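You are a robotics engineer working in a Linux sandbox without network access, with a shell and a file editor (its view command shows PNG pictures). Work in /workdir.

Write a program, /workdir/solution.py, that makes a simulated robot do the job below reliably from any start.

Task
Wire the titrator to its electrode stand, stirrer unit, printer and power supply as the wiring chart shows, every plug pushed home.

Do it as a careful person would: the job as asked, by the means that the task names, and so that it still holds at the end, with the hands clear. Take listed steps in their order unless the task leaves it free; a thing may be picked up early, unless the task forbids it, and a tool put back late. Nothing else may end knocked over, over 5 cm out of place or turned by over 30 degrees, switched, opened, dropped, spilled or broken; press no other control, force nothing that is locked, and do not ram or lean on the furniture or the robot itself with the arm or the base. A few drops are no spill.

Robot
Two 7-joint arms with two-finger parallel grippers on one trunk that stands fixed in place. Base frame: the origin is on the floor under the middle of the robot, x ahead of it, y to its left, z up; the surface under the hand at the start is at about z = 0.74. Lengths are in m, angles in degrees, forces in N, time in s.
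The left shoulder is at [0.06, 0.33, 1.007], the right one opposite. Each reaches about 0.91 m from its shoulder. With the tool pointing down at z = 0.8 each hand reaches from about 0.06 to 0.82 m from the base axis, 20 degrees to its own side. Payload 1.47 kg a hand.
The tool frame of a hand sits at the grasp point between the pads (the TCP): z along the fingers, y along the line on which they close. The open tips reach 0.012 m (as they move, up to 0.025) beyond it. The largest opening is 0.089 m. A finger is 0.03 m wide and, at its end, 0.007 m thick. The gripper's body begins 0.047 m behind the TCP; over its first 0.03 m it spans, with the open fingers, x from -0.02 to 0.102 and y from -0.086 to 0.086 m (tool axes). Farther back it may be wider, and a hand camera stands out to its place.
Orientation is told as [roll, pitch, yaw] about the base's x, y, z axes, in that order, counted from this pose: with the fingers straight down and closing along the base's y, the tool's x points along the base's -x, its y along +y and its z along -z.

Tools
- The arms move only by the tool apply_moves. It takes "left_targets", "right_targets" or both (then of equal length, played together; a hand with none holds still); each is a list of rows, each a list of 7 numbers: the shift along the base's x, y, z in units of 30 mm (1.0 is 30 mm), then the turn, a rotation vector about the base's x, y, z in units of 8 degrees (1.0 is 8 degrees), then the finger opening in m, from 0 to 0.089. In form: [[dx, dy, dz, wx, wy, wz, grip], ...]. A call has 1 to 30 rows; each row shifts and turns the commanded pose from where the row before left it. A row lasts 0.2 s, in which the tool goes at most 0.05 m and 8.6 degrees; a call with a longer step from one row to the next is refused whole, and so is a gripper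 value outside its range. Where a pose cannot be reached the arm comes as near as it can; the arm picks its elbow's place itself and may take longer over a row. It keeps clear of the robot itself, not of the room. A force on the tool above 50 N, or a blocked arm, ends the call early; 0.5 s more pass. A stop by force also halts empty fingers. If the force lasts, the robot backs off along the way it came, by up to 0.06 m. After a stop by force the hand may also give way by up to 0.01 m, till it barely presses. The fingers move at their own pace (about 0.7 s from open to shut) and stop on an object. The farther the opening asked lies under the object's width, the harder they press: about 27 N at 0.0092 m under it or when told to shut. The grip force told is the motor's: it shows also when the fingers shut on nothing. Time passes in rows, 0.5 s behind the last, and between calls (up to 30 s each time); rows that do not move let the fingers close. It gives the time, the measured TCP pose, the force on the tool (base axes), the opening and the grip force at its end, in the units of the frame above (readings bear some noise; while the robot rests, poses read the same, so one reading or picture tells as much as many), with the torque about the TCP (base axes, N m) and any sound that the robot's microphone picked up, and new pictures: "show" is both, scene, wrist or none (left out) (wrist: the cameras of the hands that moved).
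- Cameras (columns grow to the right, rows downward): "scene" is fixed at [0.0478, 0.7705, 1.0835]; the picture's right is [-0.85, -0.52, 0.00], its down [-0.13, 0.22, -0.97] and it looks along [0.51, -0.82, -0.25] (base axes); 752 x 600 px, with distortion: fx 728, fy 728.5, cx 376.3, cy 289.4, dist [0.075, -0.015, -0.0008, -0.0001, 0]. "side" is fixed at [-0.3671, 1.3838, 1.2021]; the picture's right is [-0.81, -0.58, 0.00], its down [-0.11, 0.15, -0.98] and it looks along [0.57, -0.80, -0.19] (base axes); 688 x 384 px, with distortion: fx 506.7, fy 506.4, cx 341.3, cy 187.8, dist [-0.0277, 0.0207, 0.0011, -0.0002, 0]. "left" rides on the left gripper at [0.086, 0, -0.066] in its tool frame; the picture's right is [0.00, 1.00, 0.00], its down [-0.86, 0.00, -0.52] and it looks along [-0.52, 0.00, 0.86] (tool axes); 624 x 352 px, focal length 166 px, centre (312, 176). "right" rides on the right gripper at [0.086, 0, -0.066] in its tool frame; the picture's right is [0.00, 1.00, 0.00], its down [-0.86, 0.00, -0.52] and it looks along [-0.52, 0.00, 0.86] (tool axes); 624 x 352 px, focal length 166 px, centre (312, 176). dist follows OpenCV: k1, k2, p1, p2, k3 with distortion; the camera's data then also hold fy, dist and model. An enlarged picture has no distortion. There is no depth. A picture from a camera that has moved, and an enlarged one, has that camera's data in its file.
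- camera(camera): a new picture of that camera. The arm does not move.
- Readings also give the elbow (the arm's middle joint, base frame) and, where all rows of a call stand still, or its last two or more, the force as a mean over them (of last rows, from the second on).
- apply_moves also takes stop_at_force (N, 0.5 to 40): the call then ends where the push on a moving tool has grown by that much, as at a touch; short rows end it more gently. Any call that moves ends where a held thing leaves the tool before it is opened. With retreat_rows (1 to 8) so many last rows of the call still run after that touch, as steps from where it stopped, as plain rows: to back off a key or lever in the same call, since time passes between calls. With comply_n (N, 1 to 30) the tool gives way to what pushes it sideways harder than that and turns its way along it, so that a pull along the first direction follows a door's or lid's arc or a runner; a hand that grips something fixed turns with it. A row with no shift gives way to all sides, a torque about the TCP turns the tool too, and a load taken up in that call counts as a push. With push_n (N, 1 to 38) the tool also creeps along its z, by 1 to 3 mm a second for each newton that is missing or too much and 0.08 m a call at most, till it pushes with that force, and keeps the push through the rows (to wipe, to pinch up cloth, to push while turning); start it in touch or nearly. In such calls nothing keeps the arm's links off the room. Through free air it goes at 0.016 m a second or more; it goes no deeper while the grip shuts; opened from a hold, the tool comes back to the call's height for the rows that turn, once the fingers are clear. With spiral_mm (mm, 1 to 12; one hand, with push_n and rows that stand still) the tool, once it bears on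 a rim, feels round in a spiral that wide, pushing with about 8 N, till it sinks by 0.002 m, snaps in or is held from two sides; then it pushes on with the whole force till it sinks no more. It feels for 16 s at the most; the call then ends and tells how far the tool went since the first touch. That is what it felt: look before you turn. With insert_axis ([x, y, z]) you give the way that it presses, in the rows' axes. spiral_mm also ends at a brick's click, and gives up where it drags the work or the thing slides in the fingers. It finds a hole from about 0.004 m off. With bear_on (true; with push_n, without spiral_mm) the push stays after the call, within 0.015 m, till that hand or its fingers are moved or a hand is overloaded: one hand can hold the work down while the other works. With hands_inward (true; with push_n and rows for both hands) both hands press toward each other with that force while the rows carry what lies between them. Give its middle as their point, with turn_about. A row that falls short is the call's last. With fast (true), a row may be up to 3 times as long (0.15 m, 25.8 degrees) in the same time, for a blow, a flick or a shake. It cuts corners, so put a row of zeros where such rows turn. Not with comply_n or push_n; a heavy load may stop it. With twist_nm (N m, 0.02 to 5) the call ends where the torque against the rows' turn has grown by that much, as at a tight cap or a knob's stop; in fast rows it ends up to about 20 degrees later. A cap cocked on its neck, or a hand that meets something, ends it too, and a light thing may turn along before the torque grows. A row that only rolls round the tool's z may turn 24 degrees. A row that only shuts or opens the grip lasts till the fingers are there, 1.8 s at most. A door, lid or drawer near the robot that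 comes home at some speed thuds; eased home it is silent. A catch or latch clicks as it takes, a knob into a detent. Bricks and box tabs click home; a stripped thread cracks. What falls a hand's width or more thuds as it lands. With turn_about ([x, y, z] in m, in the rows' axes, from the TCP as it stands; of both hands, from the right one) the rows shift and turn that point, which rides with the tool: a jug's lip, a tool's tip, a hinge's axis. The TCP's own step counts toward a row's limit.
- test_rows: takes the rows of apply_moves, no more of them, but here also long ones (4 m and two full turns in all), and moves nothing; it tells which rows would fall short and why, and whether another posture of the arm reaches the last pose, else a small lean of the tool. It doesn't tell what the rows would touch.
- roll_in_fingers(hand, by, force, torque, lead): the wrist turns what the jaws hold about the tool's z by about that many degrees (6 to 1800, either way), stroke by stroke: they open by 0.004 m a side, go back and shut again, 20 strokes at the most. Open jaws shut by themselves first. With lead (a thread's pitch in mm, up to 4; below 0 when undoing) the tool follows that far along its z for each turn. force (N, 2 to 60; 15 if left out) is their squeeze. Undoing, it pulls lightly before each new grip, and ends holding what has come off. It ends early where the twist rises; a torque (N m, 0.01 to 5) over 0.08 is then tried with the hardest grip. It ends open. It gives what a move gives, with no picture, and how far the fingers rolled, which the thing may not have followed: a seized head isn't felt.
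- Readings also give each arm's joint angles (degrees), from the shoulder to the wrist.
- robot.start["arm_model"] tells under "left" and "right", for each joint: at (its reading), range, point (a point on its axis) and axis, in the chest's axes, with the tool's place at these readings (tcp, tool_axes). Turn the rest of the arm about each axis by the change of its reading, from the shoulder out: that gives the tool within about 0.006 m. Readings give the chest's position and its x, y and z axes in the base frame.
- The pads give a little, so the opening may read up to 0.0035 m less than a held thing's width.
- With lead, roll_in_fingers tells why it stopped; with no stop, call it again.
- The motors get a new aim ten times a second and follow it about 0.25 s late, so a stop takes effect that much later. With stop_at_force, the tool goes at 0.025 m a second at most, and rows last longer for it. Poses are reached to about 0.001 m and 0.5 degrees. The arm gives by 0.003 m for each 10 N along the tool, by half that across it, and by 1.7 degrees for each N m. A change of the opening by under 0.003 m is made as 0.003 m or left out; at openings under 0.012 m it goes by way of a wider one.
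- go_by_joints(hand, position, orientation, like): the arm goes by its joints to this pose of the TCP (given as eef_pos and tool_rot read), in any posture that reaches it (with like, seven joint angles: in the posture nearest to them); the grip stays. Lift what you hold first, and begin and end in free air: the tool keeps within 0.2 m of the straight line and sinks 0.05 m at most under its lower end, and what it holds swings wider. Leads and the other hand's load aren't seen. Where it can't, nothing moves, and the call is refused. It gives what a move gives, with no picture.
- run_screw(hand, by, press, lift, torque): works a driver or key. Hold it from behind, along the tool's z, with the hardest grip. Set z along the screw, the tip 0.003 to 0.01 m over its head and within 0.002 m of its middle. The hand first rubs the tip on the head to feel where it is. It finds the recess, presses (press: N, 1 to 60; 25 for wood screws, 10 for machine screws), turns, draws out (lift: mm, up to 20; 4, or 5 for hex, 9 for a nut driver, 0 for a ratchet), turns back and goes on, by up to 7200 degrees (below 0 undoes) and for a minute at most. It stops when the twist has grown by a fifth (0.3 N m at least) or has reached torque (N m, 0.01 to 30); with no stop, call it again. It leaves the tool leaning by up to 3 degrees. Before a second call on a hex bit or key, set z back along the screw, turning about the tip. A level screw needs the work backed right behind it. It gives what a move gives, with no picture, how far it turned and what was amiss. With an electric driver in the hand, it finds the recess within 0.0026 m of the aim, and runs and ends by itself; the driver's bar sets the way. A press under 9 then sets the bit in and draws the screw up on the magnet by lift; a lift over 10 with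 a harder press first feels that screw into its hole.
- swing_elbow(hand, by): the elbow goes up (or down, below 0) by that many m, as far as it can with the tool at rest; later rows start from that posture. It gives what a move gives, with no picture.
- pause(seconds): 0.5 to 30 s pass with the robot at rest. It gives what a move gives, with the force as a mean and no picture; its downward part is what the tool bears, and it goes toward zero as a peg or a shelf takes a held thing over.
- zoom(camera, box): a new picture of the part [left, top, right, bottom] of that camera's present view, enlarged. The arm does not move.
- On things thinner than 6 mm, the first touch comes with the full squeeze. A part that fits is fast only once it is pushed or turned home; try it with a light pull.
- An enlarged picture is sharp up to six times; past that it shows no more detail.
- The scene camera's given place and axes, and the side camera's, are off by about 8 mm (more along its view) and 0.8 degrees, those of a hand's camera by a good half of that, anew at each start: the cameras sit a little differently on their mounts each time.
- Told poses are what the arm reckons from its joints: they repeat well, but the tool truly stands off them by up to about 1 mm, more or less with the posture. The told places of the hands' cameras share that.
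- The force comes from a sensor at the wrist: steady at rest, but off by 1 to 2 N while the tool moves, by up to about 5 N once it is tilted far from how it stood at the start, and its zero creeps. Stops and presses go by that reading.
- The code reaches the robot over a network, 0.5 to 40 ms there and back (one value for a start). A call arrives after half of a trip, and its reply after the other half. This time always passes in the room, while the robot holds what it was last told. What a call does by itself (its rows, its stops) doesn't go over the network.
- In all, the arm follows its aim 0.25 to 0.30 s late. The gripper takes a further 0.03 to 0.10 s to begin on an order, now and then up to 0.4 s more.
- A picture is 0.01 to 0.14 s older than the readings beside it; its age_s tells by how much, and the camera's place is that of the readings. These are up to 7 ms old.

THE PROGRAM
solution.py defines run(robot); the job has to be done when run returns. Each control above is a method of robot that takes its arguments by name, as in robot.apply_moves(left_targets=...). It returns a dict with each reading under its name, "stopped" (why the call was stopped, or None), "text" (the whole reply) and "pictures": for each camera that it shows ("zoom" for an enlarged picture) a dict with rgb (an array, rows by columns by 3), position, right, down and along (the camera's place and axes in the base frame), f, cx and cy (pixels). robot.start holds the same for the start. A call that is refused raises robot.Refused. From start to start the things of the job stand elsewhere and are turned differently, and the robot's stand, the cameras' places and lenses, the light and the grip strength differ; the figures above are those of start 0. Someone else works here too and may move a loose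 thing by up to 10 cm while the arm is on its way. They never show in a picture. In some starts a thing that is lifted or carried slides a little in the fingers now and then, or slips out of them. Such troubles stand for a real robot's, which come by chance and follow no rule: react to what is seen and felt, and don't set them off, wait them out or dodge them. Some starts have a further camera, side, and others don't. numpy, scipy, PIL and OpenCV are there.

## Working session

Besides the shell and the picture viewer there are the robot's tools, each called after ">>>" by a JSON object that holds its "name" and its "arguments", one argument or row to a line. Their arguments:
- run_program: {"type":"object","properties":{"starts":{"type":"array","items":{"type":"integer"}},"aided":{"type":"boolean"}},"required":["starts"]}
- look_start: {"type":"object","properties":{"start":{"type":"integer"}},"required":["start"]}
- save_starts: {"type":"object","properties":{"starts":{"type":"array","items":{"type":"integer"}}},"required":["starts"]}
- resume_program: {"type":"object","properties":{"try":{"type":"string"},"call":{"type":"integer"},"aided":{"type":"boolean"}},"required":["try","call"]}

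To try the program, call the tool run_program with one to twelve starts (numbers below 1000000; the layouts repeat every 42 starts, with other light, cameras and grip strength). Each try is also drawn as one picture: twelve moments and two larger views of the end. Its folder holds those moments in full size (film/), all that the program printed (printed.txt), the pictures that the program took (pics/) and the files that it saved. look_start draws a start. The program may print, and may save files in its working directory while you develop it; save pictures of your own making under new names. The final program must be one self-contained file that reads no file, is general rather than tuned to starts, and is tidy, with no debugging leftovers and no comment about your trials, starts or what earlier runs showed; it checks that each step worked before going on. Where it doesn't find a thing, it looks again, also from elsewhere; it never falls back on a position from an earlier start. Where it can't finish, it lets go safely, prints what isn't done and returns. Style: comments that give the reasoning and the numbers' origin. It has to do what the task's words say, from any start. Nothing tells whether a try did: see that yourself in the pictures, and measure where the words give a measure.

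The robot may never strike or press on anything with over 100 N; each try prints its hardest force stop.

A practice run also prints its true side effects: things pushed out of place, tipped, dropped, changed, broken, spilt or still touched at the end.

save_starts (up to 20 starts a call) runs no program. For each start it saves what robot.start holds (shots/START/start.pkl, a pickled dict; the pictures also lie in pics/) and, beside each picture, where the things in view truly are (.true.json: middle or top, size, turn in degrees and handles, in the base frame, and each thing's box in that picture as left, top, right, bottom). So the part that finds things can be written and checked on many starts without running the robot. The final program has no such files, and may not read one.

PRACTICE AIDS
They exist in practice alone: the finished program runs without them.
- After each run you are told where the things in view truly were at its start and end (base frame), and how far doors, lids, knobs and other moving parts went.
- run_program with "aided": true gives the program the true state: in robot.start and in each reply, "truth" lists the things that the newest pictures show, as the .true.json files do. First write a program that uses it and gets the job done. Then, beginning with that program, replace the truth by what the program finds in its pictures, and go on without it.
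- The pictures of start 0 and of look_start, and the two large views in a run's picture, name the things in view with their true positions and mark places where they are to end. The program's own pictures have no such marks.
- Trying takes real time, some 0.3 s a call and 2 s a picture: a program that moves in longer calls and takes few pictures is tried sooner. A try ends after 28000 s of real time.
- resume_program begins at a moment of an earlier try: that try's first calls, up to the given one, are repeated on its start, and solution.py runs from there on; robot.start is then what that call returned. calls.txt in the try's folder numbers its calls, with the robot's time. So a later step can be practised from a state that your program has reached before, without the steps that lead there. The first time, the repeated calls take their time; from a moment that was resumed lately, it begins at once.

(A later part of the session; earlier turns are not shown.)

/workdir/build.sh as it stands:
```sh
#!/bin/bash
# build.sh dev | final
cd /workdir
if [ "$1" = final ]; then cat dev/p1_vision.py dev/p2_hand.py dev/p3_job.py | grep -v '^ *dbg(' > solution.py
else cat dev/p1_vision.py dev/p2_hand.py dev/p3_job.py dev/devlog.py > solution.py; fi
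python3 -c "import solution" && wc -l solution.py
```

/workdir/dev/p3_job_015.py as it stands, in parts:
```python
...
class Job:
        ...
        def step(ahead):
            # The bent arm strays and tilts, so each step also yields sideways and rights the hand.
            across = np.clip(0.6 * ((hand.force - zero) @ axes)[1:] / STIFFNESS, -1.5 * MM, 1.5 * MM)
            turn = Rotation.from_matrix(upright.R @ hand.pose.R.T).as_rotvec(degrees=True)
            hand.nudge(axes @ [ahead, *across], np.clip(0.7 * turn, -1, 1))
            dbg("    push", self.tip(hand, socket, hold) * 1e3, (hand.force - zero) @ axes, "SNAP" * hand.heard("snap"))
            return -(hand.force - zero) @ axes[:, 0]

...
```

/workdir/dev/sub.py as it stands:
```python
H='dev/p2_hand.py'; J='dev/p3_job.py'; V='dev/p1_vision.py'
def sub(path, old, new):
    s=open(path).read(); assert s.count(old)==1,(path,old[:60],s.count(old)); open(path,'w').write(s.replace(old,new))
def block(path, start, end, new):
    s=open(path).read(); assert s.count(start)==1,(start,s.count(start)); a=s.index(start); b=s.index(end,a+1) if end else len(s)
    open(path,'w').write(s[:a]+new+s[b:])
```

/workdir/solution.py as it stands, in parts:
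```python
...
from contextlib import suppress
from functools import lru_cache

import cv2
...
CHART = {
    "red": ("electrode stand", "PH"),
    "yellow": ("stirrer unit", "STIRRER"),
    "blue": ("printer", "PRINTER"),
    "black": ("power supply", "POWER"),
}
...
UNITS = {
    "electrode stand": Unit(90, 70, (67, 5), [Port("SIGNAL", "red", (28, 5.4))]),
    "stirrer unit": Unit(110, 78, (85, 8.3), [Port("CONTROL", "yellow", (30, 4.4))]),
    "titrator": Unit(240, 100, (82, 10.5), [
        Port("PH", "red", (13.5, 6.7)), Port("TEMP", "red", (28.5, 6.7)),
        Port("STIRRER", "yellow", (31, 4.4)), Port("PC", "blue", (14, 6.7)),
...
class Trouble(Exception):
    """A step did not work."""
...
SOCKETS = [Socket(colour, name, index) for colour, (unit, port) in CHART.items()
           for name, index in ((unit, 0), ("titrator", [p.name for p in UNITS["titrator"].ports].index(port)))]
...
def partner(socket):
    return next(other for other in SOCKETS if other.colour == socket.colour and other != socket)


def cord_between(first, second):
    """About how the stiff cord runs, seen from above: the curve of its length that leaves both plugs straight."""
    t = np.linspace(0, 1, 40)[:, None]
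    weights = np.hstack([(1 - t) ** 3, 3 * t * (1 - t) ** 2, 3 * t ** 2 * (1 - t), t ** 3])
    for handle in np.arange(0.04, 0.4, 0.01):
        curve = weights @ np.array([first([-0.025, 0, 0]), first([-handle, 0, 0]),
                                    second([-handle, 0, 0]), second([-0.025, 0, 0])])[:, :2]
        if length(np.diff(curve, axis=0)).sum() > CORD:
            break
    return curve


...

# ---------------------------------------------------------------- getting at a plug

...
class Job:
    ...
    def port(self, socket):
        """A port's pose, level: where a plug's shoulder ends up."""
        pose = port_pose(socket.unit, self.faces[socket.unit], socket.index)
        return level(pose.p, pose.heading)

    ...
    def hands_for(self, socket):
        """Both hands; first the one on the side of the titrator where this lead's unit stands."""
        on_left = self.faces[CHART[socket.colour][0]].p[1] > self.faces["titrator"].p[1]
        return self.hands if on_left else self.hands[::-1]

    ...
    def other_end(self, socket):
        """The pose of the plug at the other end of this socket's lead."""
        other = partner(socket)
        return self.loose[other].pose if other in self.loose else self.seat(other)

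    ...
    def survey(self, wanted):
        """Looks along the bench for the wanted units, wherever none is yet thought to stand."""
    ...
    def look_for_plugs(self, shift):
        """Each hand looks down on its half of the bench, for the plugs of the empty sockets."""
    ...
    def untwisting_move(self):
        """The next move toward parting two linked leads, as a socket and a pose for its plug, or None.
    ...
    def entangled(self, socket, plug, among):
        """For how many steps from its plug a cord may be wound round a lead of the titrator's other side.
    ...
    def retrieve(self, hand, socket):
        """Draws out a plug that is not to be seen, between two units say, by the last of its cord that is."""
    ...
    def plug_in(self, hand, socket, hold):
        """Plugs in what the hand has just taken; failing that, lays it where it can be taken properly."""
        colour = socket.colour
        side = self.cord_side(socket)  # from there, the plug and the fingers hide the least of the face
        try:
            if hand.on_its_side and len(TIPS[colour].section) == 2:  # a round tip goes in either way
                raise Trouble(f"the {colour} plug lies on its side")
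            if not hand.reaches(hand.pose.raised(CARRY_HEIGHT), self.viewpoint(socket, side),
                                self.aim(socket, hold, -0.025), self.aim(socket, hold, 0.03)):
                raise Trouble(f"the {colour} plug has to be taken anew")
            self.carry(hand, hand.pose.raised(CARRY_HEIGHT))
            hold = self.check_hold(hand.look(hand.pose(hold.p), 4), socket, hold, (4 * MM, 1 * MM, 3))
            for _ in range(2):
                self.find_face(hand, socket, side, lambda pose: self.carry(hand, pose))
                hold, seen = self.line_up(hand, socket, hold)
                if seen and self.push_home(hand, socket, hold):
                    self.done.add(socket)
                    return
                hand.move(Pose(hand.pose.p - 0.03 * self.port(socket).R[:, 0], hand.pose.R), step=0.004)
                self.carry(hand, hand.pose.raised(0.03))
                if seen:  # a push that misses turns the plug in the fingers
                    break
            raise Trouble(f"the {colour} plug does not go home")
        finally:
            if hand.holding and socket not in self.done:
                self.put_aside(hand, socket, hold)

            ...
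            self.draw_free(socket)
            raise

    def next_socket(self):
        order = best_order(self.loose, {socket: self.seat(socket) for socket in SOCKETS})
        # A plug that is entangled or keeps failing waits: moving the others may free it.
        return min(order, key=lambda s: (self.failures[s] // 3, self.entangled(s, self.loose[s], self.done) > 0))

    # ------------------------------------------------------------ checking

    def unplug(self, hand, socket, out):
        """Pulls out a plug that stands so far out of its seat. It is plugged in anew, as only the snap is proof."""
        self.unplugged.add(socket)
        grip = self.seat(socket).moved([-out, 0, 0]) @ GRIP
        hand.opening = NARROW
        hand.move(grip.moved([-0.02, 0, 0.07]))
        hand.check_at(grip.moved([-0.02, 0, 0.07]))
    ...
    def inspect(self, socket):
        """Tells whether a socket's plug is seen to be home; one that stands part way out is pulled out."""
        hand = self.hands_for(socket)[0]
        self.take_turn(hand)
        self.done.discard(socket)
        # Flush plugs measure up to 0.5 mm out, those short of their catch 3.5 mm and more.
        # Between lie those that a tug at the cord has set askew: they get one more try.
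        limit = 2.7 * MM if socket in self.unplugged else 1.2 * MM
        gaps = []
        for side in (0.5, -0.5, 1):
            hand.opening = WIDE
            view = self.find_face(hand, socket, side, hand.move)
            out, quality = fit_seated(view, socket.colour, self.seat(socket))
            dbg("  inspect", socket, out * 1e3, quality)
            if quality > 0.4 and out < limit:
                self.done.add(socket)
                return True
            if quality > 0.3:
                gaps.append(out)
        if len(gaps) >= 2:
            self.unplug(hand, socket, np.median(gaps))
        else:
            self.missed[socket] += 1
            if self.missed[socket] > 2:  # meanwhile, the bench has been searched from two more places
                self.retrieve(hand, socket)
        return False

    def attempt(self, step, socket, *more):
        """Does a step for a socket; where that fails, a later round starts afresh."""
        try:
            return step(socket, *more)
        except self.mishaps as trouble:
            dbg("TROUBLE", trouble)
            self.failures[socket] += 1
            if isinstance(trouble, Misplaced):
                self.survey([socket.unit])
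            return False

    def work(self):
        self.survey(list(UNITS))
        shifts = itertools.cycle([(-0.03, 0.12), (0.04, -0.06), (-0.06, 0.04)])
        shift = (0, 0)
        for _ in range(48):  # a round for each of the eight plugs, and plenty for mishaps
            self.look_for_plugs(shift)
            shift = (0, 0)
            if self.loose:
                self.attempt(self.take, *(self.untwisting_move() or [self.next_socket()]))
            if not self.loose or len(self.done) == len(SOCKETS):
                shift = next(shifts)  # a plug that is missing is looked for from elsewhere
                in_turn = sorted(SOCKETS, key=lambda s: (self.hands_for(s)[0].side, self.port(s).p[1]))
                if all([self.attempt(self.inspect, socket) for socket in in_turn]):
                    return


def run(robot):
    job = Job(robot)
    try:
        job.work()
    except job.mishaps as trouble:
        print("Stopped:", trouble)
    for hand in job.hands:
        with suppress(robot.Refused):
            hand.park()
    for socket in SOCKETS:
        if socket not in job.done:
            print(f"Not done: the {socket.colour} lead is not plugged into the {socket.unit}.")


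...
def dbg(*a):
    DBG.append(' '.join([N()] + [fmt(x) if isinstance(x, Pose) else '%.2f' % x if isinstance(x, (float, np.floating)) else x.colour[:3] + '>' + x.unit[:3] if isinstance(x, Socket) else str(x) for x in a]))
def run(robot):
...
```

>>> {"name": "run_program", "arguments": {
  "starts": [232,233,234,235,236,237,238,239,240,241,242,243],
  "aided": true
}}

```text
start 232: the program ran to its end; ended at 727 s after 376 calls; force stops 0; side effects: none; picture: runs/035_start232/film.png
truly, at the start (base frame, m): red lead middle [0.286, 0.064, 0.744]; red plug middle [0.387, 0.017, 0.747], turned -129.0 degrees; red plug middle [0.354, -0.025, 0.746], turned -129.0 degrees; yellow lead middle [0.334, 0.148, 0.743]; yellow plug middle [0.43, 0.201, 0.746], turned -73.0 degrees; yellow plug middle [0.448, 0.148, 0.746], turned -73.0 degrees; blue lead middle [0.232, -0.352, 0.738]; blue plug middle [0.322, -0.291, 0.746], turned -71.0 degrees; blue plug middle [0.341, -0.344, 0.746], turned -71.0 degrees; black lead middle [0.313, -0.043, 0.742]; black plug middle [0.422, -0.041, 0.746], turned -103.0 degrees; black plug middle [0.41, -0.096, 0.746], turned -102.0 degrees; printer middle [0.563, -0.251, 0.787], turned -97.0 degrees; stirrer unit middle [0.573, 0.15, 0.779], turned -88.0 degrees; titrator middle [0.585, -0.047, 0.821], turned -88.0 degrees; electrode stand middle [0.559, 0.278, 0.85], turned -96.0 degrees
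truly, at the end (base frame, m): red lead middle [0.383, 0.16, 0.756]; red plug middle [0.477, 0.286, 0.785], turned -95.0 degrees; red plug middle [0.498, 0.044, 0.785], turned -88.0 degrees; yellow lead middle [0.401, 0.097, 0.761]; yellow plug middle [0.489, 0.146, 0.785], turned -88.0 degrees; yellow plug middle [0.5, -0.032, 0.785], turned -88.0 degrees; blue lead middle [0.391, -0.148, 0.763]; blue plug middle [0.501, -0.107, 0.784], turned -89.0 degrees; blue plug middle [0.478, -0.24, 0.785], turned -97.0 degrees; black lead middle [0.392, -0.258, 0.758]; black plug middle [0.503, -0.146, 0.785], turned -87.0 degrees; black plug middle [0.503, -0.38, 0.785], turned -91.0 degrees; power supply middle [0.588, -0.38, 0.779], turned -90.0 degrees; electrode stand middle [0.56, 0.278, 0.85], turned -96.0 degrees; printer middle [0.563, -0.252, 0.787], turned -97.0 degrees

start 233: the program ran to its end; ended at 763 s after 397 calls; force stops 0; side effects: none; picture: runs/035_start233/film.png
truly, at the start (base frame, m): red lead middle [0.459, 0.088, 0.742]; red plug middle [0.546, 0.159, 0.746], turned -66.0 degrees; red plug middle [0.569, 0.108, 0.746], turned -66.0 degrees; yellow lead middle [0.424, 0.372, 0.742]; yellow plug middle [0.535, 0.358, 0.746], turned -112.0 degrees; yellow plug middle [0.514, 0.306, 0.746], turned -112.0 degrees; blue lead middle [0.474, -0.343, 0.742]; blue plug middle [0.583, -0.335, 0.746], turned -101.0 degrees; blue plug middle [0.573, -0.39, 0.746], turned -101.0 degrees; black lead middle [0.48, -0.158, 0.742]; black plug middle [0.575, -0.102, 0.746], turned -74.0 degrees; black plug middle [0.59, -0.156, 0.746], turned -74.0 degrees; printer middle [0.713, -0.195, 0.787], turned -90.0 degrees; power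 supply middle [0.706, -0.354, 0.779], turned -107.0 degrees; titrator middle [0.722, 0.008, 0.821], turned -85.0 degrees
truly, at the end (base frame, m): red lead middle [0.518, 0.207, 0.757]; red plug middle [0.62, 0.333, 0.785], turned -85.0 degrees; red plug middle [0.63, 0.095, 0.785], turned -85.0 degrees; yellow lead middle [0.533, 0.114, 0.756]; yellow plug middle [0.645, 0.215, 0.785], turned -93.0 degrees; yellow plug middle [0.637, 0.019, 0.785], turned -85.0 degrees; blue lead middle [0.526, -0.124, 0.757]; blue plug middle [0.642, -0.056, 0.785], turned -85.0 degrees; blue plug middle [0.626, -0.196, 0.785], turned -90.0 degrees; black lead middle [0.53, -0.201, 0.76]; black plug middle [0.646, -0.095, 0.785], turned -84.0 degrees; black plug middle [0.624, -0.329, 0.785], turned -108.0 degrees

start 234: the program ran to its end; ended at 754 s after 389 calls; force stops 0; side effects: none; picture: runs/035_start234/film.png
truly, at the start (base frame, m): red lead middle [0.503, 0.047, 0.743]; red plug middle [0.61, 0.079, 0.746], turned -85.0 degrees; red plug middle [0.613, 0.03, 0.746], turned -86.0 degrees; yellow lead middle [0.503, 0.202, 0.742]; yellow plug middle [0.591, 0.271, 0.746], turned -66.0 degrees; yellow plug middle [0.613, 0.22, 0.746], turned -67.0 degrees; blue lead middle [0.37, -0.347, 0.737]; blue plug middle [0.442, -0.265, 0.747], turned -56.0 degrees; blue plug middle [0.473, -0.311, 0.746], turned -56.0 degrees; black lead middle [0.448, -0.171, 0.742]; black plug middle [0.544, -0.129, 0.746], turned -68.0 degrees; black plug middle [0.565, -0.181, 0.746], turned -68.0 degrees; stirrer unit middle [0.738, 0.205, 0.779], turned -90.0 degrees; titrator middle [0.731, 0.003, 0.821], turned -90.0 degrees; electrode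 stand middle [0.712, 0.323, 0.85], turned -92.0 degrees; printer middle [0.738, -0.205, 0.787], turned -90.0 degrees
truly, at the end (base frame, m): red lead middle [0.532, 0.224, 0.756]; red plug middle [0.629, 0.326, 0.785], turned -92.0 degrees; red plug middle [0.647, 0.098, 0.785], turned -90.0 degrees; yellow lead middle [0.54, 0.116, 0.758]; yellow plug middle [0.654, 0.205, 0.785], turned -90.0 degrees; yellow plug middle [0.647, 0.022, 0.785], turned -90.0 degrees; blue lead middle [0.541, -0.128, 0.758]; blue plug middle [0.645, -0.054, 0.785], turned -90.0 degrees; blue plug middle [0.653, -0.205, 0.785], turned -90.0 degrees; black lead middle [0.538, -0.188, 0.757]; black plug middle [0.646, -0.093, 0.785], turned -89.0 degrees; black plug middle [0.638, -0.325, 0.785], turned -98.0 degrees

start 235: the program ran to its end; ended at 767 s after 402 calls; force stops 0; side effects: none; picture: runs/035_start235/film.png
truly, at the start (base frame, m): red lead middle [0.381, 0.005, 0.742]; red plug middle [0.463, 0.082, 0.746], turned -61.0 degrees; red plug middle [0.49, 0.033, 0.746], turned -61.0 degrees; yellow lead middle [0.33, 0.225, 0.742]; yellow plug middle [0.442, 0.232, 0.746], turned -101.0 degrees; yellow plug middle [0.431, 0.177, 0.746], turned -101.0 degrees; blue lead middle [0.329, -0.349, 0.742]; blue plug middle [0.437, -0.332, 0.746], turned -96.0 degrees; blue plug middle [0.431, -0.388, 0.746], turned -96.0 degrees; black lead middle [0.341, -0.1, 0.744]; black plug middle [0.451, -0.083, 0.747], turned -97.0 degrees; black plug middle [0.443, -0.141, 0.746], turned -96.0 degrees; stirrer unit middle [0.638, 0.155, 0.779], turned -90.0 degrees; electrode stand middle [0.618, 0.275, 0.85], turned -86.0 degrees; titrator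 middle [0.618, -0.052, 0.821], turned -87.0 degrees; printer middle [0.613, -0.252, 0.787], turned -92.0 degrees
truly, at the end (base frame, m): red lead middle [0.425, 0.159, 0.757]; red plug middle [0.535, 0.27, 0.785], turned -86.0 degrees; red plug middle [0.532, 0.04, 0.785], turned -88.0 degrees; yellow lead middle [0.436, 0.057, 0.755]; yellow plug middle [0.554, 0.154, 0.784], turned -89.0 degrees; yellow plug middle [0.534, -0.036, 0.785], turned -88.0 degrees; blue lead middle [0.424, -0.179, 0.757]; blue plug middle [0.536, -0.112, 0.785], turned -88.0 degrees; blue plug middle [0.528, -0.248, 0.785], turned -92.0 degrees; black lead middle [0.429, -0.265, 0.757]; black plug middle [0.537, -0.15, 0.785], turned -86.0 degrees; black plug middle [0.533, -0.373, 0.785], turned -93.0 degrees; power supply middle [0.618, -0.376, 0.779], turned -92.0 degrees

start 236: the program ran to its end; ended at 738 s after 396 calls; force stops 0; side effects: none; picture: runs/035_start236/film.png
truly, at the start (base frame, m): red lead middle [0.246, 0.103, 0.74]; red plug middle [0.357, 0.12, 0.746], turned -96.0 degrees; red plug middle [0.351, 0.064, 0.746], turned -96.0 degrees; yellow lead middle [0.328, 0.412, 0.742]; yellow plug middle [0.439, 0.428, 0.746], turned -97.0 degrees; yellow plug middle [0.432, 0.372, 0.746], turned -97.0 degrees; blue lead middle [0.306, -0.133, 0.742]; blue plug middle [0.416, -0.15, 0.746], turned -114.0 degrees; blue plug middle [0.392, -0.201, 0.746], turned -114.0 degrees; black lead middle [0.286, -0.082, 0.744]; black plug middle [0.368, -0.007, 0.746], turned -64.0 degrees; black plug middle [0.392, -0.057, 0.747], turned -67.0 degrees; printer middle [0.563, -0.153, 0.787], turned -86.0 degrees; power supply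 middle [0.58, -0.286, 0.779], turned -99.0 degrees; titrator middle [0.556, 0.047, 0.821], turned -93.0 degrees; stirrer unit middle [0.546, 0.251, 0.779], turned -87.0 degrees
truly, at the end (base frame, m): red lead middle [0.377, 0.252, 0.761]; red plug middle [0.496, 0.372, 0.785], turned -84.0 degrees; red plug middle [0.479, 0.147, 0.785], turned -94.0 degrees; yellow lead middle [0.356, 0.158, 0.758]; yellow plug middle [0.463, 0.247, 0.785], turned -87.0 degrees; yellow plug middle [0.474, 0.071, 0.785], turned -93.0 degrees; blue lead middle [0.365, -0.082, 0.757]; blue plug middle [0.467, -0.005, 0.785], turned -93.0 degrees; blue plug middle [0.478, -0.159, 0.785], turned -85.0 degrees; black lead middle [0.376, -0.158, 0.757]; black plug middle [0.465, -0.043, 0.785], turned -93.0 degrees; black plug middle [0.496, -0.273, 0.785], turned -99.0 degrees; electrode stand middle [0.58, 0.379, 0.85], turned -85.0 degrees; power supply middle [0.58, -0.286, 0.779], turned -99.0 degrees; stirrer unit middle [0.546, 0.251, 0.779], turned -87.0 degrees

start 237: the program ran to its end; ended at 857 s after 440 calls; force stops 0; side effects: none; picture: runs/035_start237/film.png
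truly, at the start (base frame, m): red lead middle [0.501, 0.05, 0.743]; red plug middle [0.608, 0.069, 0.746], turned -95.0 degrees; red plug middle [0.61, 0.011, 0.746], turned -95.0 degrees; yellow lead middle [0.484, 0.214, 0.744]; yellow plug middle [0.575, 0.279, 0.746], turned -68.0 degrees; yellow plug middle [0.596, 0.227, 0.746], turned -68.0 degrees; blue lead middle [0.404, -0.179, 0.743]; blue plug middle [0.509, -0.221, 0.746], turned -125.0 degrees; blue plug middle [0.47, -0.261, 0.746], turned -125.0 degrees; black lead middle [0.411, -0.094, 0.743]; black plug middle [0.491, -0.017, 0.747], turned -63.0 degrees; black plug middle [0.517, -0.067, 0.746], turned -62.0 degrees; printer middle [0.729, -0.204, 0.787], turned -96.0 degrees; titrator middle [0.738, 0.0, 0.821], turned -90.0 degrees; power supply middle [0.738, -0.33, 0.779], turned -90.0 degrees
truly, at the end (base frame, m): red lead middle [0.544, 0.214, 0.758]; red plug middle [0.654, 0.33, 0.785], turned -90.0 degrees; red plug middle [0.655, 0.095, 0.785], turned -90.0 degrees; yellow lead middle [0.542, 0.105, 0.756]; yellow plug middle [0.647, 0.205, 0.785], turned -93.0 degrees; yellow plug middle [0.654, 0.02, 0.785], turned -92.0 degrees; blue lead middle [0.538, -0.14, 0.766]; blue plug middle [0.653, -0.057, 0.785], turned -90.0 degrees; blue plug middle [0.645, -0.194, 0.785], turned -96.0 degrees; black lead middle [0.548, -0.215, 0.757]; black plug middle [0.653, -0.095, 0.785], turned -89.0 degrees; black plug middle [0.653, -0.33, 0.785], turned -90.0 degrees

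start 238: the program ran to its end; ended at 975 s after 490 calls; force stops 0; side effects: none; picture: runs/035_start238/film.png
truly, at the start (base frame, m): red lead middle [0.374, 0.081, 0.742]; red plug middle [0.478, 0.125, 0.746], turned -81.0 degrees; red plug middle [0.486, 0.07, 0.746], turned -81.0 degrees; yellow lead middle [0.269, 0.264, 0.735]; yellow plug middle [0.379, 0.28, 0.746], turned -96.0 degrees; yellow plug middle [0.373, 0.225, 0.746], turned -96.0 degrees; blue lead middle [0.384, -0.22, 0.747]; blue plug middle [0.5, -0.232, 0.746], turned -120.0 degrees; blue plug middle [0.472, -0.28, 0.746], turned -120.0 degrees; black lead middle [0.357, -0.122, 0.742]; black plug middle [0.467, -0.124, 0.746], turned -106.0 degrees; black plug middle [0.452, -0.178, 0.746], turned -106.0 degrees; printer middle [0.638, -0.255, 0.787], turned -90.0 degrees; titrator middle [0.627, -0.05, 0.821], turned -91.0 degrees; stirrer unit middle [0.611, 0.155, 0.779], turned -87.0 degrees; power supply middle [0.638, -0.38, 0.779], turned -90.0 degrees
truly, at the end (base frame, m): red lead middle [0.425, 0.158, 0.757]; red plug middle [0.517, 0.278, 0.785], turned -92.0 degrees; red plug middle [0.546, 0.047, 0.785], turned -92.0 degrees; yellow lead middle [0.426, 0.056, 0.757]; yellow plug middle [0.528, 0.15, 0.785], turned -87.0 degrees; yellow plug middle [0.544, -0.03, 0.785], turned -92.0 degrees; blue lead middle [0.465, -0.175, 0.77]; blue plug middle [0.54, -0.106, 0.785], turned 89.0 degrees; blue plug middle [0.554, -0.255, 0.785], turned 90.0 degrees; black lead middle [0.442, -0.261, 0.755]; black plug middle [0.539, -0.144, 0.785], turned -90.0 degrees; black plug middle [0.553, -0.38, 0.785], turned -90.0 degrees; power supply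 middle [0.638, -0.38, 0.779], turned -90.0 degrees

start 239: the program ran to its end; ended at 649 s after 341 calls; force stops 0; side effects: none; picture: runs/035_start239/film.png
truly, at the start (base frame, m): red lead middle [0.281, -0.066, 0.742]; red plug middle [0.383, -0.02, 0.746], turned -80.0 degrees; red plug middle [0.393, -0.075, 0.746], turned -80.0 degrees; yellow lead middle [0.271, 0.274, 0.742]; yellow plug middle [0.382, 0.262, 0.746], turned -111.0 degrees; yellow plug middle [0.362, 0.209, 0.746], turned -111.0 degrees; blue lead middle [0.269, -0.441, 0.742]; blue plug middle [0.34, -0.357, 0.746], turned -55.0 degrees; blue plug middle [0.372, -0.403, 0.746], turned -55.0 degrees; black lead middle [0.336, -0.153, 0.744]; black plug middle [0.458, -0.189, 0.746], turned -118.0 degrees; black plug middle [0.432, -0.239, 0.746], turned -118.0 degrees; printer middle [0.577, -0.31, 0.787], turned -93.0 degrees; stirrer unit middle [0.576, 0.105, 0.779], turned -99.0 degrees; titrator middle [0.581, -0.098, 0.821], turned -89.0 degrees; power supply middle [0.568, -0.439, 0.779], turned -93.0 degrees
truly, at the end (base frame, m): red lead middle [0.393, 0.118, 0.757]; red plug middle [0.505, 0.23, 0.785], turned -90.0 degrees; red plug middle [0.496, -0.004, 0.785], turned -90.0 degrees; yellow lead middle [0.388, 0.023, 0.757]; yellow plug middle [0.494, 0.118, 0.785], turned -99.0 degrees; yellow plug middle [0.497, -0.08, 0.785], turned -90.0 degrees; blue lead middle [0.386, -0.226, 0.757]; blue plug middle [0.496, -0.156, 0.785], turned -89.0 degrees; blue plug middle [0.492, -0.305, 0.785], turned -93.0 degrees; black lead middle [0.373, -0.309, 0.759]; black plug middle [0.496, -0.194, 0.785], turned -89.0 degrees; black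 plug middle [0.482, -0.434, 0.785], turned -94.0 degrees; power supply middle [0.568, -0.439, 0.779], turned -93.0 degrees; printer middle [0.578, -0.31, 0.787], turned -93.0 degrees

start 240: the program ran to its end; ended at 872 s after 466 calls; force stops 0; side effects: none; picture: runs/035_start240/film.png
truly, at the start (base frame, m): red lead middle [0.301, -0.058, 0.743]; red plug middle [0.397, 0.003, 0.746], turned -73.0 degrees; red plug middle [0.411, -0.051, 0.746], turned -74.0 degrees; yellow lead middle [0.238, 0.27, 0.739]; yellow plug middle [0.349, 0.277, 0.746], turned -101.0 degrees; yellow plug middle [0.339, 0.222, 0.746], turned -101.0 degrees; blue lead middle [0.298, -0.297, 0.743]; blue plug middle [0.407, -0.29, 0.746], turned -98.0 degrees; blue plug middle [0.399, -0.336, 0.746], turned -99.0 degrees; black lead middle [0.307, -0.13, 0.743]; black plug middle [0.412, -0.092, 0.747], turned -85.0 degrees; black plug middle [0.417, -0.153, 0.746], turned -89.0 degrees; stirrer unit middle [0.551, 0.162, 0.779], turned -96.0 degrees; electrode stand middle [0.569, 0.298, 0.85], turned -79.0 degrees; titrator middle [0.573, -0.044, 0.821], turned -90.0 degrees; printer middle [0.581, -0.251, 0.787], turned -92.0 degrees
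truly, at the end (base frame, m): red lead middle [0.377, 0.161, 0.759]; red plug middle [0.487, 0.282, 0.785], turned -79.0 degrees; red plug middle [0.491, 0.051, 0.785], turned -91.0 degrees; yellow lead middle [0.372, 0.073, 0.755]; yellow plug middle [0.468, 0.171, 0.784], turned -95.0 degrees; yellow plug middle [0.49, -0.024, 0.785], turned -91.0 degrees; blue lead middle [0.389, -0.159, 0.761]; blue plug middle [0.487, -0.1, 0.785], turned -91.0 degrees; blue plug middle [0.495, -0.248, 0.785], turned -92.0 degrees; black lead middle [0.389, -0.256, 0.758]; black plug middle [0.487, -0.139, 0.785], turned -89.0 degrees; black plug middle [0.496, -0.371, 0.785], turned -96.0 degrees; power supply middle [0.58, -0.379, 0.779], turned -96.0 degrees; electrode stand middle [0.569, 0.298, 0.85], turned -79.0 degrees

start 241: the program ran to its end; ended at 857 s after 454 calls; force stops 0; side effects: none; picture: runs/035_start241/film.png
truly, at the start (base frame, m): red lead middle [0.273, 0.067, 0.743]; red plug middle [0.373, 0.118, 0.746], turned -77.0 degrees; red plug middle [0.386, 0.064, 0.747], turned -77.0 degrees; yellow lead middle [0.234, 0.38, 0.739]; yellow plug middle [0.345, 0.373, 0.746], turned -108.0 degrees; yellow plug middle [0.327, 0.32, 0.746], turned -108.0 degrees; blue lead middle [0.282, -0.195, 0.742]; blue plug middle [0.391, -0.207, 0.746], turned -108.0 degrees; blue plug middle [0.368, -0.257, 0.746], turned -112.0 degrees; black lead middle [0.314, -0.025, 0.744]; black plug middle [0.428, -0.015, 0.746], turned -100.0 degrees; black plug middle [0.408, -0.073, 0.746], turned -100.0 degrees; printer middle [0.548, -0.143, 0.787], turned -89.0 degrees; titrator middle [0.573, 0.05, 0.821], turned -91.0 degrees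; power supply middle [0.58, -0.278, 0.779], turned -88.0 degrees; stirrer unit middle [0.588, 0.255, 0.779], turned -90.0 degrees
truly, at the end (base frame, m): red lead middle [0.386, 0.257, 0.758]; red plug middle [0.499, 0.372, 0.785], turned -86.0 degrees; red plug middle [0.492, 0.147, 0.785], turned -92.0 degrees; yellow lead middle [0.387, 0.165, 0.761]; yellow plug middle [0.504, 0.255, 0.785], turned -90.0 degrees; yellow plug middle [0.49, 0.071, 0.785], turned -92.0 degrees; blue lead middle [0.366, -0.077, 0.756]; blue plug middle [0.486, -0.005, 0.785], turned -91.0 degrees; blue plug middle [0.463, -0.145, 0.784], turned -88.0 degrees; black lead middle [0.387, -0.165, 0.757]; black plug middle [0.485, -0.043, 0.785], turned -91.0 degrees; black plug middle [0.495, -0.28, 0.785], turned -89.0 degrees; electrode stand middle [0.582, 0.377, 0.85], turned -86.0 degrees; power supply middle [0.581, -0.278, 0.779], turned -88.0 degrees

start 242: the program ran to its end; ended at 648 s after 355 calls; force stops 0; side effects: none; picture: runs/035_start242/film.png
truly, at the start (base frame, m): red lead middle [0.302, 0.26, 0.742]; red plug middle [0.414, 0.268, 0.746], turned -100.0 degrees; red plug middle [0.403, 0.213, 0.746], turned -100.0 degrees; yellow lead middle [0.241, 0.428, 0.742]; yellow plug middle [0.353, 0.42, 0.746], turned -109.0 degrees; yellow plug middle [0.335, 0.367, 0.746], turned -109.0 degrees; blue lead middle [0.286, -0.212, 0.742]; blue plug middle [0.396, -0.219, 0.746], turned -108.0 degrees; blue plug middle [0.378, -0.272, 0.746], turned -108.0 degrees; black lead middle [0.271, -0.017, 0.742]; black plug middle [0.364, 0.042, 0.746], turned -72.0 degrees; black plug middle [0.381, -0.011, 0.746], turned -72.0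 degrees; stirrer unit middle [0.537, 0.254, 0.779], turned -91.0 degrees; printer middle [0.525, -0.152, 0.787], turned -88.0 degrees; titrator middle [0.527, 0.058, 0.821], turned -87.0 degrees; electrode stand middle [0.538, 0.38, 0.85], turned -90.0 degrees
truly, at the end (base frame, m): red lead middle [0.34, 0.267, 0.757]; red plug middle [0.455, 0.38, 0.785], turned -90.0 degrees; red plug middle [0.44, 0.149, 0.785], turned -87.0 degrees; yellow lead middle [0.34, 0.157, 0.757]; yellow plug middle [0.453, 0.255, 0.785], turned -91.0 degrees; yellow plug middle [0.443, 0.073, 0.785], turned -87.0 degrees; blue lead middle [0.332, -0.092, 0.762]; blue plug middle [0.445, -0.003, 0.784], turned -86.0 degrees; blue plug middle [0.44, -0.155, 0.785], turned -88.0 degrees; black lead middle [0.345, -0.164, 0.759]; black plug middle [0.447, -0.041, 0.785], turned -86.0 degrees; black plug middle [0.452, -0.28, 0.785], turned -91.0 degrees; electrode stand middle [0.538, 0.38, 0.85], turned -90.0 degrees; power supply middle [0.539, -0.28, 0.779], turned -90.0 degrees; stirrer unit middle [0.537, 0.254, 0.779], turned -91.0 degrees

start 243: the program ran to its end; ended at 696 s after 366 calls; force stops 0; side effects: none; picture: runs/035_start243/film.png
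truly, at the start (base frame, m): red lead middle [0.364, 0.089, 0.742]; red plug middle [0.475, 0.075, 0.746], turned -112.0 degrees; red plug middle [0.455, 0.023, 0.746], turned -112.0 degrees; yellow lead middle [0.406, 0.297, 0.742]; yellow plug middle [0.517, 0.297, 0.746], turned -104.0 degrees; yellow plug middle [0.504, 0.243, 0.746], turned -104.0 degrees; blue lead middle [0.393, -0.212, 0.744]; blue plug middle [0.501, -0.222, 0.746], turned -109.0 degrees; blue plug middle [0.484, -0.276, 0.746], turned -108.0 degrees; black lead middle [0.41, -0.081, 0.742]; black plug middle [0.509, -0.031, 0.746], turned -78.0 degrees; black plug middle [0.521, -0.086, 0.746], turned -78.0 degrees; stirrer unit middle [0.678, 0.192, 0.779], turned -89.0 degrees; electrode stand middle [0.665, 0.331, 0.85], turned -97.0 degrees; titrator middle [0.688, 0.0, 0.821], turned -90.0 degrees
truly, at the end (base frame, m): red lead middle [0.488, 0.225, 0.756]; red plug middle [0.581, 0.341, 0.785], turned -97.0 degrees; red plug middle [0.605, 0.095, 0.785], turned -90.0 degrees; yellow lead middle [0.49, 0.103, 0.757]; yellow plug middle [0.594, 0.191, 0.785], turned -89.0 degrees; yellow plug middle [0.605, 0.019, 0.785], turned -90.0 degrees; blue lead middle [0.494, -0.126, 0.759]; blue plug middle [0.603, -0.057, 0.785], turned -90.0 degrees; blue plug middle [0.602, -0.205, 0.785], turned -90.0 degrees; black lead middle [0.477, -0.206, 0.757]; black plug middle [0.603, -0.095, 0.785], turned -89.0 degrees; black plug middle [0.559, -0.332, 0.785], turned -98.0 degrees
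```

```bash
cd /workdir && python3 dev/ev.py 035 | grep -v entries; grep -v "plugs \|push \[" runs/035_start238/dbg.txt | grep -A22 "CONNECT blu" | cut -c1-190 | head -120
```

```text
035_start232 connects 9 calls 377 real 1984 home 2 1 2 1 2 1 1 2 | 
    [238] TROUBLE there is no room beside the yellow plug
035_start233 connects 10 calls 398 real 2001 home 2 2 1 2 2 1 2 1 | 
    [275] TROUBLE there is no room beside the red plug
    [340] TROUBLE there is no room beside the blue plug
035_start234 connects 10 calls 390 real 2053 home 2 2 2 1 2 2 2 2 | 
    [121] TROUBLE the red plug is out of reach
    [296] TROUBLE there is no room beside the yellow plug
035_start235 connects 10 calls 403 real 2022 home 2 2 2 1 1 2 2 2 | 
    [239] TROUBLE there is no room beside the red plug
    [340] TROUBLE there is no room beside the red plug
035_start236 connects 10 calls 397 real 2015 home 2 2 1 3 1 1 2 2 | 
    [276] TROUBLE there is no room beside the blue plug
    [338] TROUBLE there is no room beside the yellow plug
035_start237 connects 12 calls 441 real 2154 home 2 3 1 2 2 1 2 2 | 
    [126] TROUBLE the black plug has to be taken anew
    [219] TROUBLE the red plug is out of reach
    [279] TROUBLE the red plug is out of reach
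    [376] TROUBLE the red plug is not squarely in the fingers
035_start238 connects 13 calls 491 real 2363 home 2 2 3 1 2 2 2 1 | 
    [119] TROUBLE the blue plug is not squarely in the fingers
    [149] TROUBLE there is no room beside the blue plug
    [177] TROUBLE there is no room beside the blue plug
    [205] TROUBLE there is no room beside the blue plug
    [428] TROUBLE the blue plug is tilted in the fingers
035_start239 connects 8 calls 342 real 1864 home 2 0 2 2 1 1 2 1 | 
035_start240 connects 13 calls 467 real 2270 home 2 3 1 3 1 1 3 1 | 
    [352] TROUBLE there is no room beside the red plug
    [371] TROUBLE the red plug is not squarely in the fingers
035_start241 connects 13 calls 455 real 2125 home 2 1 2 2 1 1 1 2 | 
    [334] TROUBLE the black plug is not where it was seen
    [360] TROUBLE there is no room beside the black plug
035_start242 connects 9 calls 356 real 1834 home -0 1 1 1 2 1 2 1 | 
    [108] TROUBLE the black plug is not where it was seen
035_start243 connects 9 calls 367 real 1961 home 2 0 3 2 3 2 1 2 | 
    [309] TROUBLE there is no room beside the blue plug
[101] CONNECT blu>tit [491.7 -277.2 746.5|0.0 0.0 70.0] failures 0 wound 0 goal None
[104] right wound False [30. -46. -40. 125. -28. 93. -137.] 
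[106] right wound True [-60. -34. 20. 127. 11. 85. 136.] 
[109] above 0.83 [-0.0 0.6 0.0|0.0 0.0 -3.8] 0.97
[109] entry [0. 32. 30.] 0 direct 185 solid 1
[112] hover [1.6 4.0 0.0|0.0 0.0 -0.1] 0.80
[114] down [1.1 -0.9 2.0|-0.3 -0.0 0.0] False
[115] light 14.80 0.10
[116] light 12.00 0.00
[119] TROUBLE the blue plug is not squarely in the fingers
[121] right wound False [30. -46. -40. 125. -28. 93. -137.] 
[125] plan 0.59 blu>tit blu>pri bla>tit yel>tit red>ele yel>sti
[125] CONNECT blu>tit [528.0 -294.1 746.5|0.0 0.0 50.0] failures 1 wound 0 goal None
[128] right wound False [30. -46. -40. 125. -28. 93. -137.] 
[130] right wound True [-59. -33. 19. 127. 10. 85. 136.] 
[133] above 0.88 [-0.1 -0.8 0.0|0.0 0.0 -5.9] 1.00
[133] entry None None direct 43 solid 0
[137] right wound False [30. -47. -40. 125. -28. 93. -137.] 
[139] DRAW right blu>tit [528.0 -294.1 746.5|0.0 0.0 50.0] wound 0 at 6 cost 32 [484.7 -361.8 765.0|0.0 0.0 -90.0] to [416.51 -401.8 746.5]
[143] down [-0.1 -1.0 0.1|-0.0 0.1 0.2] True
[144] pinched 3.10
[145] drawn [416.2 -401.7 769.0|0.2 0.0 -89.9] 3.10 
[149] TROUBLE there is no room beside the blue plug
[153] plan 0.40 blu>tit blu>pri bla>tit yel>tit red>ele yel>sti
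[153] CONNECT blu>tit [458.7 -331.2 746.5|0.0 0.0 50.0] failures 2 wound 0 goal None
[156] right wound False [31. -47. -40. 125. -28. 94. -136.] 
[158] right wound True [-59. -34. 20. 127. 11. 85. 136.] 
[161] above 0.81 [0.4 0.2 0.0|0.0 0.0 -0.5] 0.98
[161] entry None None direct 377 solid 144
[165] right wound False [30. -46. -40. 125. -28. 93. -137.] 
[167] DRAW right blu>tit [458.7 -331.2 746.5|0.0 0.0 50.0] wound 0 at 10 cost 43 [411.6 -441.3 765.0|-0.0 -0.0 -122.0] to [386.51 -511.26 746.5]
[171] down [-0.7 0.0 0.2|0.2 -0.1 -0.2] True
[172] pinched 3.60
[173] drawn [387.4 -511.2 769.3|0.5 0.0 -121.7] 3.60 
[177] TROUBLE there is no room beside the blue plug
[181] plan 0.42 blu>pri bla>tit yel>tit red>ele yel>sti
[181] CONNECT blu>pri [425.6 -396.0 746.5|0.0 0.0 70.0] failures 0 wound 0 goal None
[184] right wound False [30. -47. -40. 125. -28. 94. -136.] 
[186] right wound True [-59. -33. 19. 127. 10. 85. 137.] 
[189] above 0.58 [0.5 -1.5 0.0|0.0 0.0 -7.0] 1.00
[189] entry None None direct 609 solid 87
[193] right wound False [30. -46. -40. 125. -28. 93. -137.] 
[195] DRAW right blu>pri [425.6 -396.0 746.5|0.0 0.0 70.0] wound 0 at 3 cost 12 [403.7 -446.1 765.0|-0.0 -0.0 -108.0] to [366.51 -336.11 746.5]
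[199] down [-0.4 0.8 0.4|0.1 0.1 -0.0] True
[200] pinched 2.80
[201] drawn [367.3 -335.5 769.4|0.3 0.0 -108.0] 2.80 
[205] TROUBLE there is no room beside the blue plug
[209] plan 0.39 blu>tit blu>pri bla>tit yel>tit red>ele yel>sti
[209] CONNECT blu>pri [447.1 -397.3 746.5|0.0 0.0 -10.0] failures 1 wound 0 goal None
[212] right wound False [30. -46. -40. 125. -28. 93. -137.] 
[215] above 0.86 [0.4 -0.4 0.0|0.0 0.0 -4.6] 1.00
[215] entry [0. 0. 30.] 0 direct 0 solid 0
[218] hover [-1.3 -0.7 0.0|0.0 0.0 0.2] 1.00
[220] down [-0.0 -0.1 0.0|0.1 -0.3 0.1] False
[221] light 16.00 3.20
[222] width 16.00 [10.9 0.0 -20.6|0.0 0.0 0.0]
[225] hold 16.00 [10.4 0.0 -20.5|-0.1 0.4 -0.1] 1.00
[227] face printer 0.87 fit [-2.9 -1.5 1.7|-0.0 0.1 -0.1] 1.00
[230] hold 16.00 [10.4 0.1 -20.5|-0.1 0.3 -0.1] 1.00
[230] lineup face [-1.4 1.0 -1.9|0.0 0.0 0.0] 1.00
[233] touch [0.94 0.44 -0.81] [-0.7 0.1 -0.5]
[239] eased [10.57 0.42 -0.72] [-0.2 0.4 -3.2]
[239] pushed True 9.00 slid 1.07
[246] plan 0.41 blu>tit bla>tit yel>tit red>ele yel>sti
[246] CONNECT bla>tit [477.2 -163.8 746.5|0.0 0.0 70.0] failures 0 wound 0 goal None
[249] right wound False [30. -46. -40. 125. -28. 94. -137.] 
[251] left wound False [30. -46. -40. 125. -28. 93. -137.] 
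[253] right wound True [-59. -33. 20. 127. 11. 85. 136.] 
[256] above 0.73 [1.2 -1.1 0.0|0.0 0.0 -2.4] 0.83
[256] entry [0. 0. 30.] 0 direct 0 solid 0
[259] hover [1.5 4.0 0.0|0.0 0.0 -0.2] 0.92
--
[400] CONNECT blu>tit [421.1 -243.1 746.5|0.0 0.0 130.0] failures 3 wound 0 goal None
[403] right wound True [-59. -33. 19. 127. 10. 85. 137.] 
[406] above 0.79 [1.2 -0.0 0.0|0.0 0.0 2.6] 1.00
[406] entry [-36. 0. 30.] 0 direct 246 solid 0
[409] hover [8.1 3.9 0.0|0.0 0.0 0.2] 0.60
[411] down [0.3 0.4 0.0|-0.1 0.2 0.1] False
[412] light 16.00 1.90
[413] width 16.00 [10.9 -0.0 -23.0|0.0 0.0 0.0]
[417] hold 16.00 [14.6 0.0 -21.7|-0.1 -5.0 -0.0] 0.97
[419] face titrator 0.81 fit [-0.8 -4.2 2.5|0.0 -0.1 0.2] 1.00
[422] hold 16.00 [14.5 0.1 -21.7|-0.2 -5.1 0.3] 1.00
[422] lay down [356.0 -186.0 746.5|0.0 0.0 0.0]
[428] TROUBLE the blue plug is tilted in the fingers
[430] right wound False [30. -46. -40. 125. -28. 94. -136.] 
[434] plan 0.00 blu>tit
[434] CONNECT blu>tit [386.6 -225.1 746.5|0.0 0.0 -30.0] failures 4 wound 0 goal None
[437] right wound False [30. -47. -40. 125. -28. 93. -136.] 
[440] above 0.88 [-0.4 0.0 0.0|0.0 0.0 -3.2] 1.00
[440] entry [0. 0. 30.] 1 direct 1 solid 0
[443] hover [-0.5 -2.7 0.0|0.0 0.0 -0.1] 1.00
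[445] down [0.7 -0.6 -1.0|0.1 0.0 0.0] False
[446] light 16.00 2.20
[447] width 16.00 [10.3 0.0 -19.6|0.0 0.0 0.0]
[451] hold 16.00 [9.5 0.0 -19.6|-0.1 0.5 -0.1] 0.98
[453] face titrator 0.81 fit [0.1 -0.4 0.2|0.0 -0.0 -0.0] 1.00
[456] hold 16.00 [9.5 0.1 -19.5|-0.1 0.8 -0.0] 1.00
[456] lineup face [-0.7 1.9 -2.7|0.0 0.0 0.0] 1.00
[460] touch [2.42 1. -1.26] [-0.49 -0.41 -0.7]
[466] eased [10.57 0.41 -1.34] [0.39 0.51 -3.2]
[466] pushed True 7.71 slid 1.07
[471] left wound False [30. -46. -40. 125. -28. 93. -137.] 
[473] face titrator 0.69 fit [-0.6 3.8 3.3|0.1 -0.2 -0.3] 1.00
[473] inspect yel>tit -1.05 1.00
[475] face titrator 0.71 fit [0.2 2.6 -0.6|-0.1 0.2 -0.1] 0.99
[475] inspect red>tit -0.56 1.00
[477] face stirrer unit 0.62 fit [0.3 0.8 2.1|0.0 -0.0 0.1] 1.00
[477] inspect yel>sti -1.00 1.00
[479] face electrode stand 0.67 fit [1.7 0.9 2.4|0.0 0.0 -0.3] 1.00
```

```bash
cd /workdir && for f in p1_vision p2_hand p3_job; do cp dev/$f.py dev/${f}_035.py; done && ./build.sh final && cp solution.py dev/final_035_free.py && PYTHONPATH=dev python3 - <<'E'
from sub import *
block(J,'def cord_between(first, second):','# ---------------------------------------------------------------- getting at a plug','')
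block(J,'    def next_socket(self):','    # ------------------------------------------------------------ checking','''    def next_socket(self):
        """The leads go in as the task and the chart list them, the power supply's last."""
        def rank(socket):
            failures, other = self.failures[socket], partner(socket)
            hindered = socket not in self.loose or self.entangled(socket, self.loose[socket], self.done) > 0
            # Carried past its partner, a plug lays the cord across that one and twists it.
            passes = np.sign(self.port(socket).p[1] - self.port(other).p[1]) * (self.other_end(socket).p - self.port(socket).p)[1]
            # A plug that keeps failing waits for its partner, and at last for the other leads: that may free it.
            return failures // 9, list(CHART).index(socket.colour), failures // 3, hindered, passes

        return min((socket for socket in SOCKETS if socket not in self.done), key=rank)

''')
sub(J,'''        """Tells whether a socket's plug is seen to be home; one that stands part way out is pulled out."""''','''        """Makes sure that a socket's plug is home; one that stands part way out is pulled out."""''')
sub(J,'''                self.done.add(socket)
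                return True
''','''                self.done.add(socket)
                return
''')
sub(J,'''                self.retrieve(hand, socket)
        return False
''','''                self.retrieve(hand, socket)
        raise Trouble(f"the {socket.colour} plug is not home")
''')
block(J,'    def attempt(self, step, socket, *more):','def run(robot):','''    def attempt(self, step, socket, *more):
        """Does a step for a socket; where that fails, a later round starts afresh."""
        try:
            step(socket, *more)
        except self.mishaps as trouble:
            dbg("TROUBLE", trouble)
            self.failures[socket] += 1
            if isinstance(trouble, Misplaced):
                self.survey([socket.unit])

    def work(self):
        self.survey(list(UNITS))
        shifts = itertools.cycle([(-0.03, 0.12), (0.04, -0.06), (-0.06, 0.04)])
        shift = (0, 0)
        for _ in range(48):  # a round for each of the eight plugs, and plenty for mishaps
            self.look_for_plugs(shift)
            socket = self.next_socket()
            if socket in self.loose:
                shift = (0, 0)
                self.attempt(self.take, *(self.untwisting_move() or [socket]))
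            else:  # a plug that is missing is looked for in its socket, and from elsewhere
                shift = next(shifts)
                self.attempt(self.inspect, socket)
            if len(self.done) == len(SOCKETS):
                for socket in sorted(SOCKETS, key=lambda s: (self.hands_for(s)[0].side, self.port(s).p[1])):
                    self.attempt(self.inspect, socket)
                if len(self.done) == len(SOCKETS):
                    return


''')
sub(V,'from functools import lru_cache\n','')
E
./build.sh dev; python3 dev/unused.py; python3 -c "import solution"; cat dev/ev.py
```

```text
1737 solution.py
1749 solution.py
long lines [(989, 139), (1210, 141), (1412, 242), (1600, 140), (1625, 130), (1736, 121), (1739, 205)]
['    dbg("  crossing", at, widths.min() / (widths.max() + 1e-6))', '            dbg("  light", self.width * 1e3, self.reply[self.side + "_gripper_force"])', '        dbg(self.side, "wound", inward, np.round(self.reply[self.side + "_joint angles"]), self.reply["stopped"] or "")', '        dbg(self.side, "calibrated", *[round(fit[1], 2) for fit in fits], fmt(self.mount.inverse() @ max(fits, key=lambda fit: fit[1])[0]))', '            dbg("survey", *[x for n, s in found.items() for x in (n[:3], s.score, s.pose)])', '            dbg("  plugs", colour, *[x for s, p in sorted(candidates, key=lambda c: -c[0])[:4] if s > 0.4 for x in (s, p.pose, len(p.cord))])', '                    dbg("  face", name, sighting.score, "fit", face.inverse() @ pose, quality)', '            dbg("  uppers", *uppers, "swapped", swapped)', '        dbg("DRAW", hand.side, socket, plug.pose, "wound", wound, "at", k, "cost", cost, pose, "to", goal * 1e3)', '            dbg("  down", pinch.inverse() @ hand.pose, bool(hand.reply["stopped"]))', '                dbg("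  pinched", hand.width * 1e3)', '                dbg("  drawn", hand.pose, hand.width * 1e3, (hand.reply["stopped"] or "")[:60])', '        dbg("RETRIEVE", socket, len(cord), cord and cord[-1])', '                dbg("  above", score, plug.inverse() @ seen, quality)', '        def is_open(entry):', '        dbg("  entry", entry and np.array(entry) * 1e3, entry and under_fingers(clutter.all, start(entry), entry.opening), "direct", under_fingers(clutter.all, plug @ GRIP, AJAR), "solid", under_fingers(clutter.solid, plug @ GRIP, NARROW, 0))', '        dbg("  hover", plug.inverse() @ seen, quality)', '        dbg("  down", final.inverse() @ hand.pose, bool(hand.reply["stopped"]))', '        dbg("  width", hand.width * 1e3, Pose((hand.pose.inverse() @ plug).p * [1, 0, 1]))', '        dbg("  lay down", pose)', '        dbg("  hold", view.opening * 1e3, hold, quality)', '        dbg("  lineup face", Pose(guess.inverse()(place)), quality)', '        dbg("  touch", self.tip(hand, socket, hold) * 1e3, (hand.force - zero) @ axes)', '            dbg("    push", self.tip(hand, socket, hold) * 1e3, (hand.force - zero) @ axes, "SNAP" * hand.heard("snap"))', '        dbg("    eased", self.tip(hand, socket, hold) * 1e3, (hand.force - zero) @ axes)', '        dbg("  pushed", snapped, push, "slid", slid * 1e3)', '        dbg("CONNECT", socket, plug.pose, "failures", self.failures[socket], "wound", self.entangled(socket, plug, self.done), "goal", goal)', '                dbg("  pulled", hand.width * 1e3, grip.inverse() @ hand.pose, hand.heard("pop"))', '            dbg("  inspect", socket, out * 1e3, quality)', '            dbg("TROUBLE", trouble)', '        print("Stopped:", trouble)', '            print(f"Not done: the {socket.colour} lead is not plugged into the {socket.unit}.")', "def fmt(p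): return '[%.1f %.1f %.1f|%.1f %.1f %.1f]' % (*(p.p * 1e3), *Rotation.from_matrix(p.R).as_rotvec(degrees=True))", 'def dbg(*a):', "    DBG.append(' '.join([N()] + [fmt(x) if isinstance(x, Pose) else '%.2f' % x if isinstance(x, (float, np.floating)) else x.colour[:3] + '>' + x.unit[:3] if isinstance(x, Socket) else str(x) for x in a]))", '    except Exception: print(_tb.format_exc())', "        open('dbg.txt', 'w').write(re.sub(' +', ' ', '\\n'.join(DBG)).replace('[ ', '[').replace(' ]', ']') + '\\n')", "        _pk.dump(LOG.log, open('calls.pkl', 'wb'))"]
"""summary of a batch: python3 dev/ev.py 011"""
import sys,glob,re,pickle,numpy as np
TOT={'red':54,'yellow':53,'blue':49,'black':50}
PORT={'red':('electrode stand',0),'yellow':('stirrer unit',2),'blue':('printer',4),'black':('power supply',5)}
for run in sorted(glob.glob('runs/%s_start*'%sys.argv[1]),key=lambda r:int(r.split('start')[1])):
    try: T=open(run+'/dbg.txt').read()
    except OSError: print(run,'no dbg'); continue
    log=pickle.load(open(run+'/calls.pkl','rb')); res={}
    for n,kw,r in log:
        tr=r.get('truth') if isinstance(r,dict) else None
        if not tr: continue
        for c,(u,k) in PORT.items():
            for name,off in((u,0),('titrator',(2.5-k)*36.7)):
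                U=[t for t in tr if t['name']==name]; P=[t for t in tr if t['name']==c+' plug']
                if U and P:
                    a=np.radians(U[0]['yaw']+90); R=np.array([[np.cos(a),np.sin(a)],[-np.sin(a),np.cos(a)]])
                    d=min((R@(np.array(p['centre'][:2])-U[0]['centre'][:2])*1e3+[70+TOT[c]/2-(TOT[c]-42),-off] for p in P),key=np.linalg.norm)
                    if np.linalg.norm(d)<30: res[c,name]=d[0]
    print(run[5:],'connects',T.count('CONNECT'),T.strip().split('\n')[-1],'home',' '.join('%.0f'%v for v in res.values()),'|',open(run+'/printed.txt').read().strip().replace('\n',' / ')[-400:])
    ent=re.findall(r'\[(\d+)\] entry \[(.*?)\] (\d+) direct (\d+)',T)
    e=['%s:%s(%s/%s)'%(i,x.replace('.','').replace(' ',','),a,b) for i,x,a,b in ent if int(b)>10]
    if e: print('    entries',' '.join(e))
    for l in T.split('\n'):
        if 'TROUBLE' in l or 'pushed False' in l: print('   ',l[:110])
```

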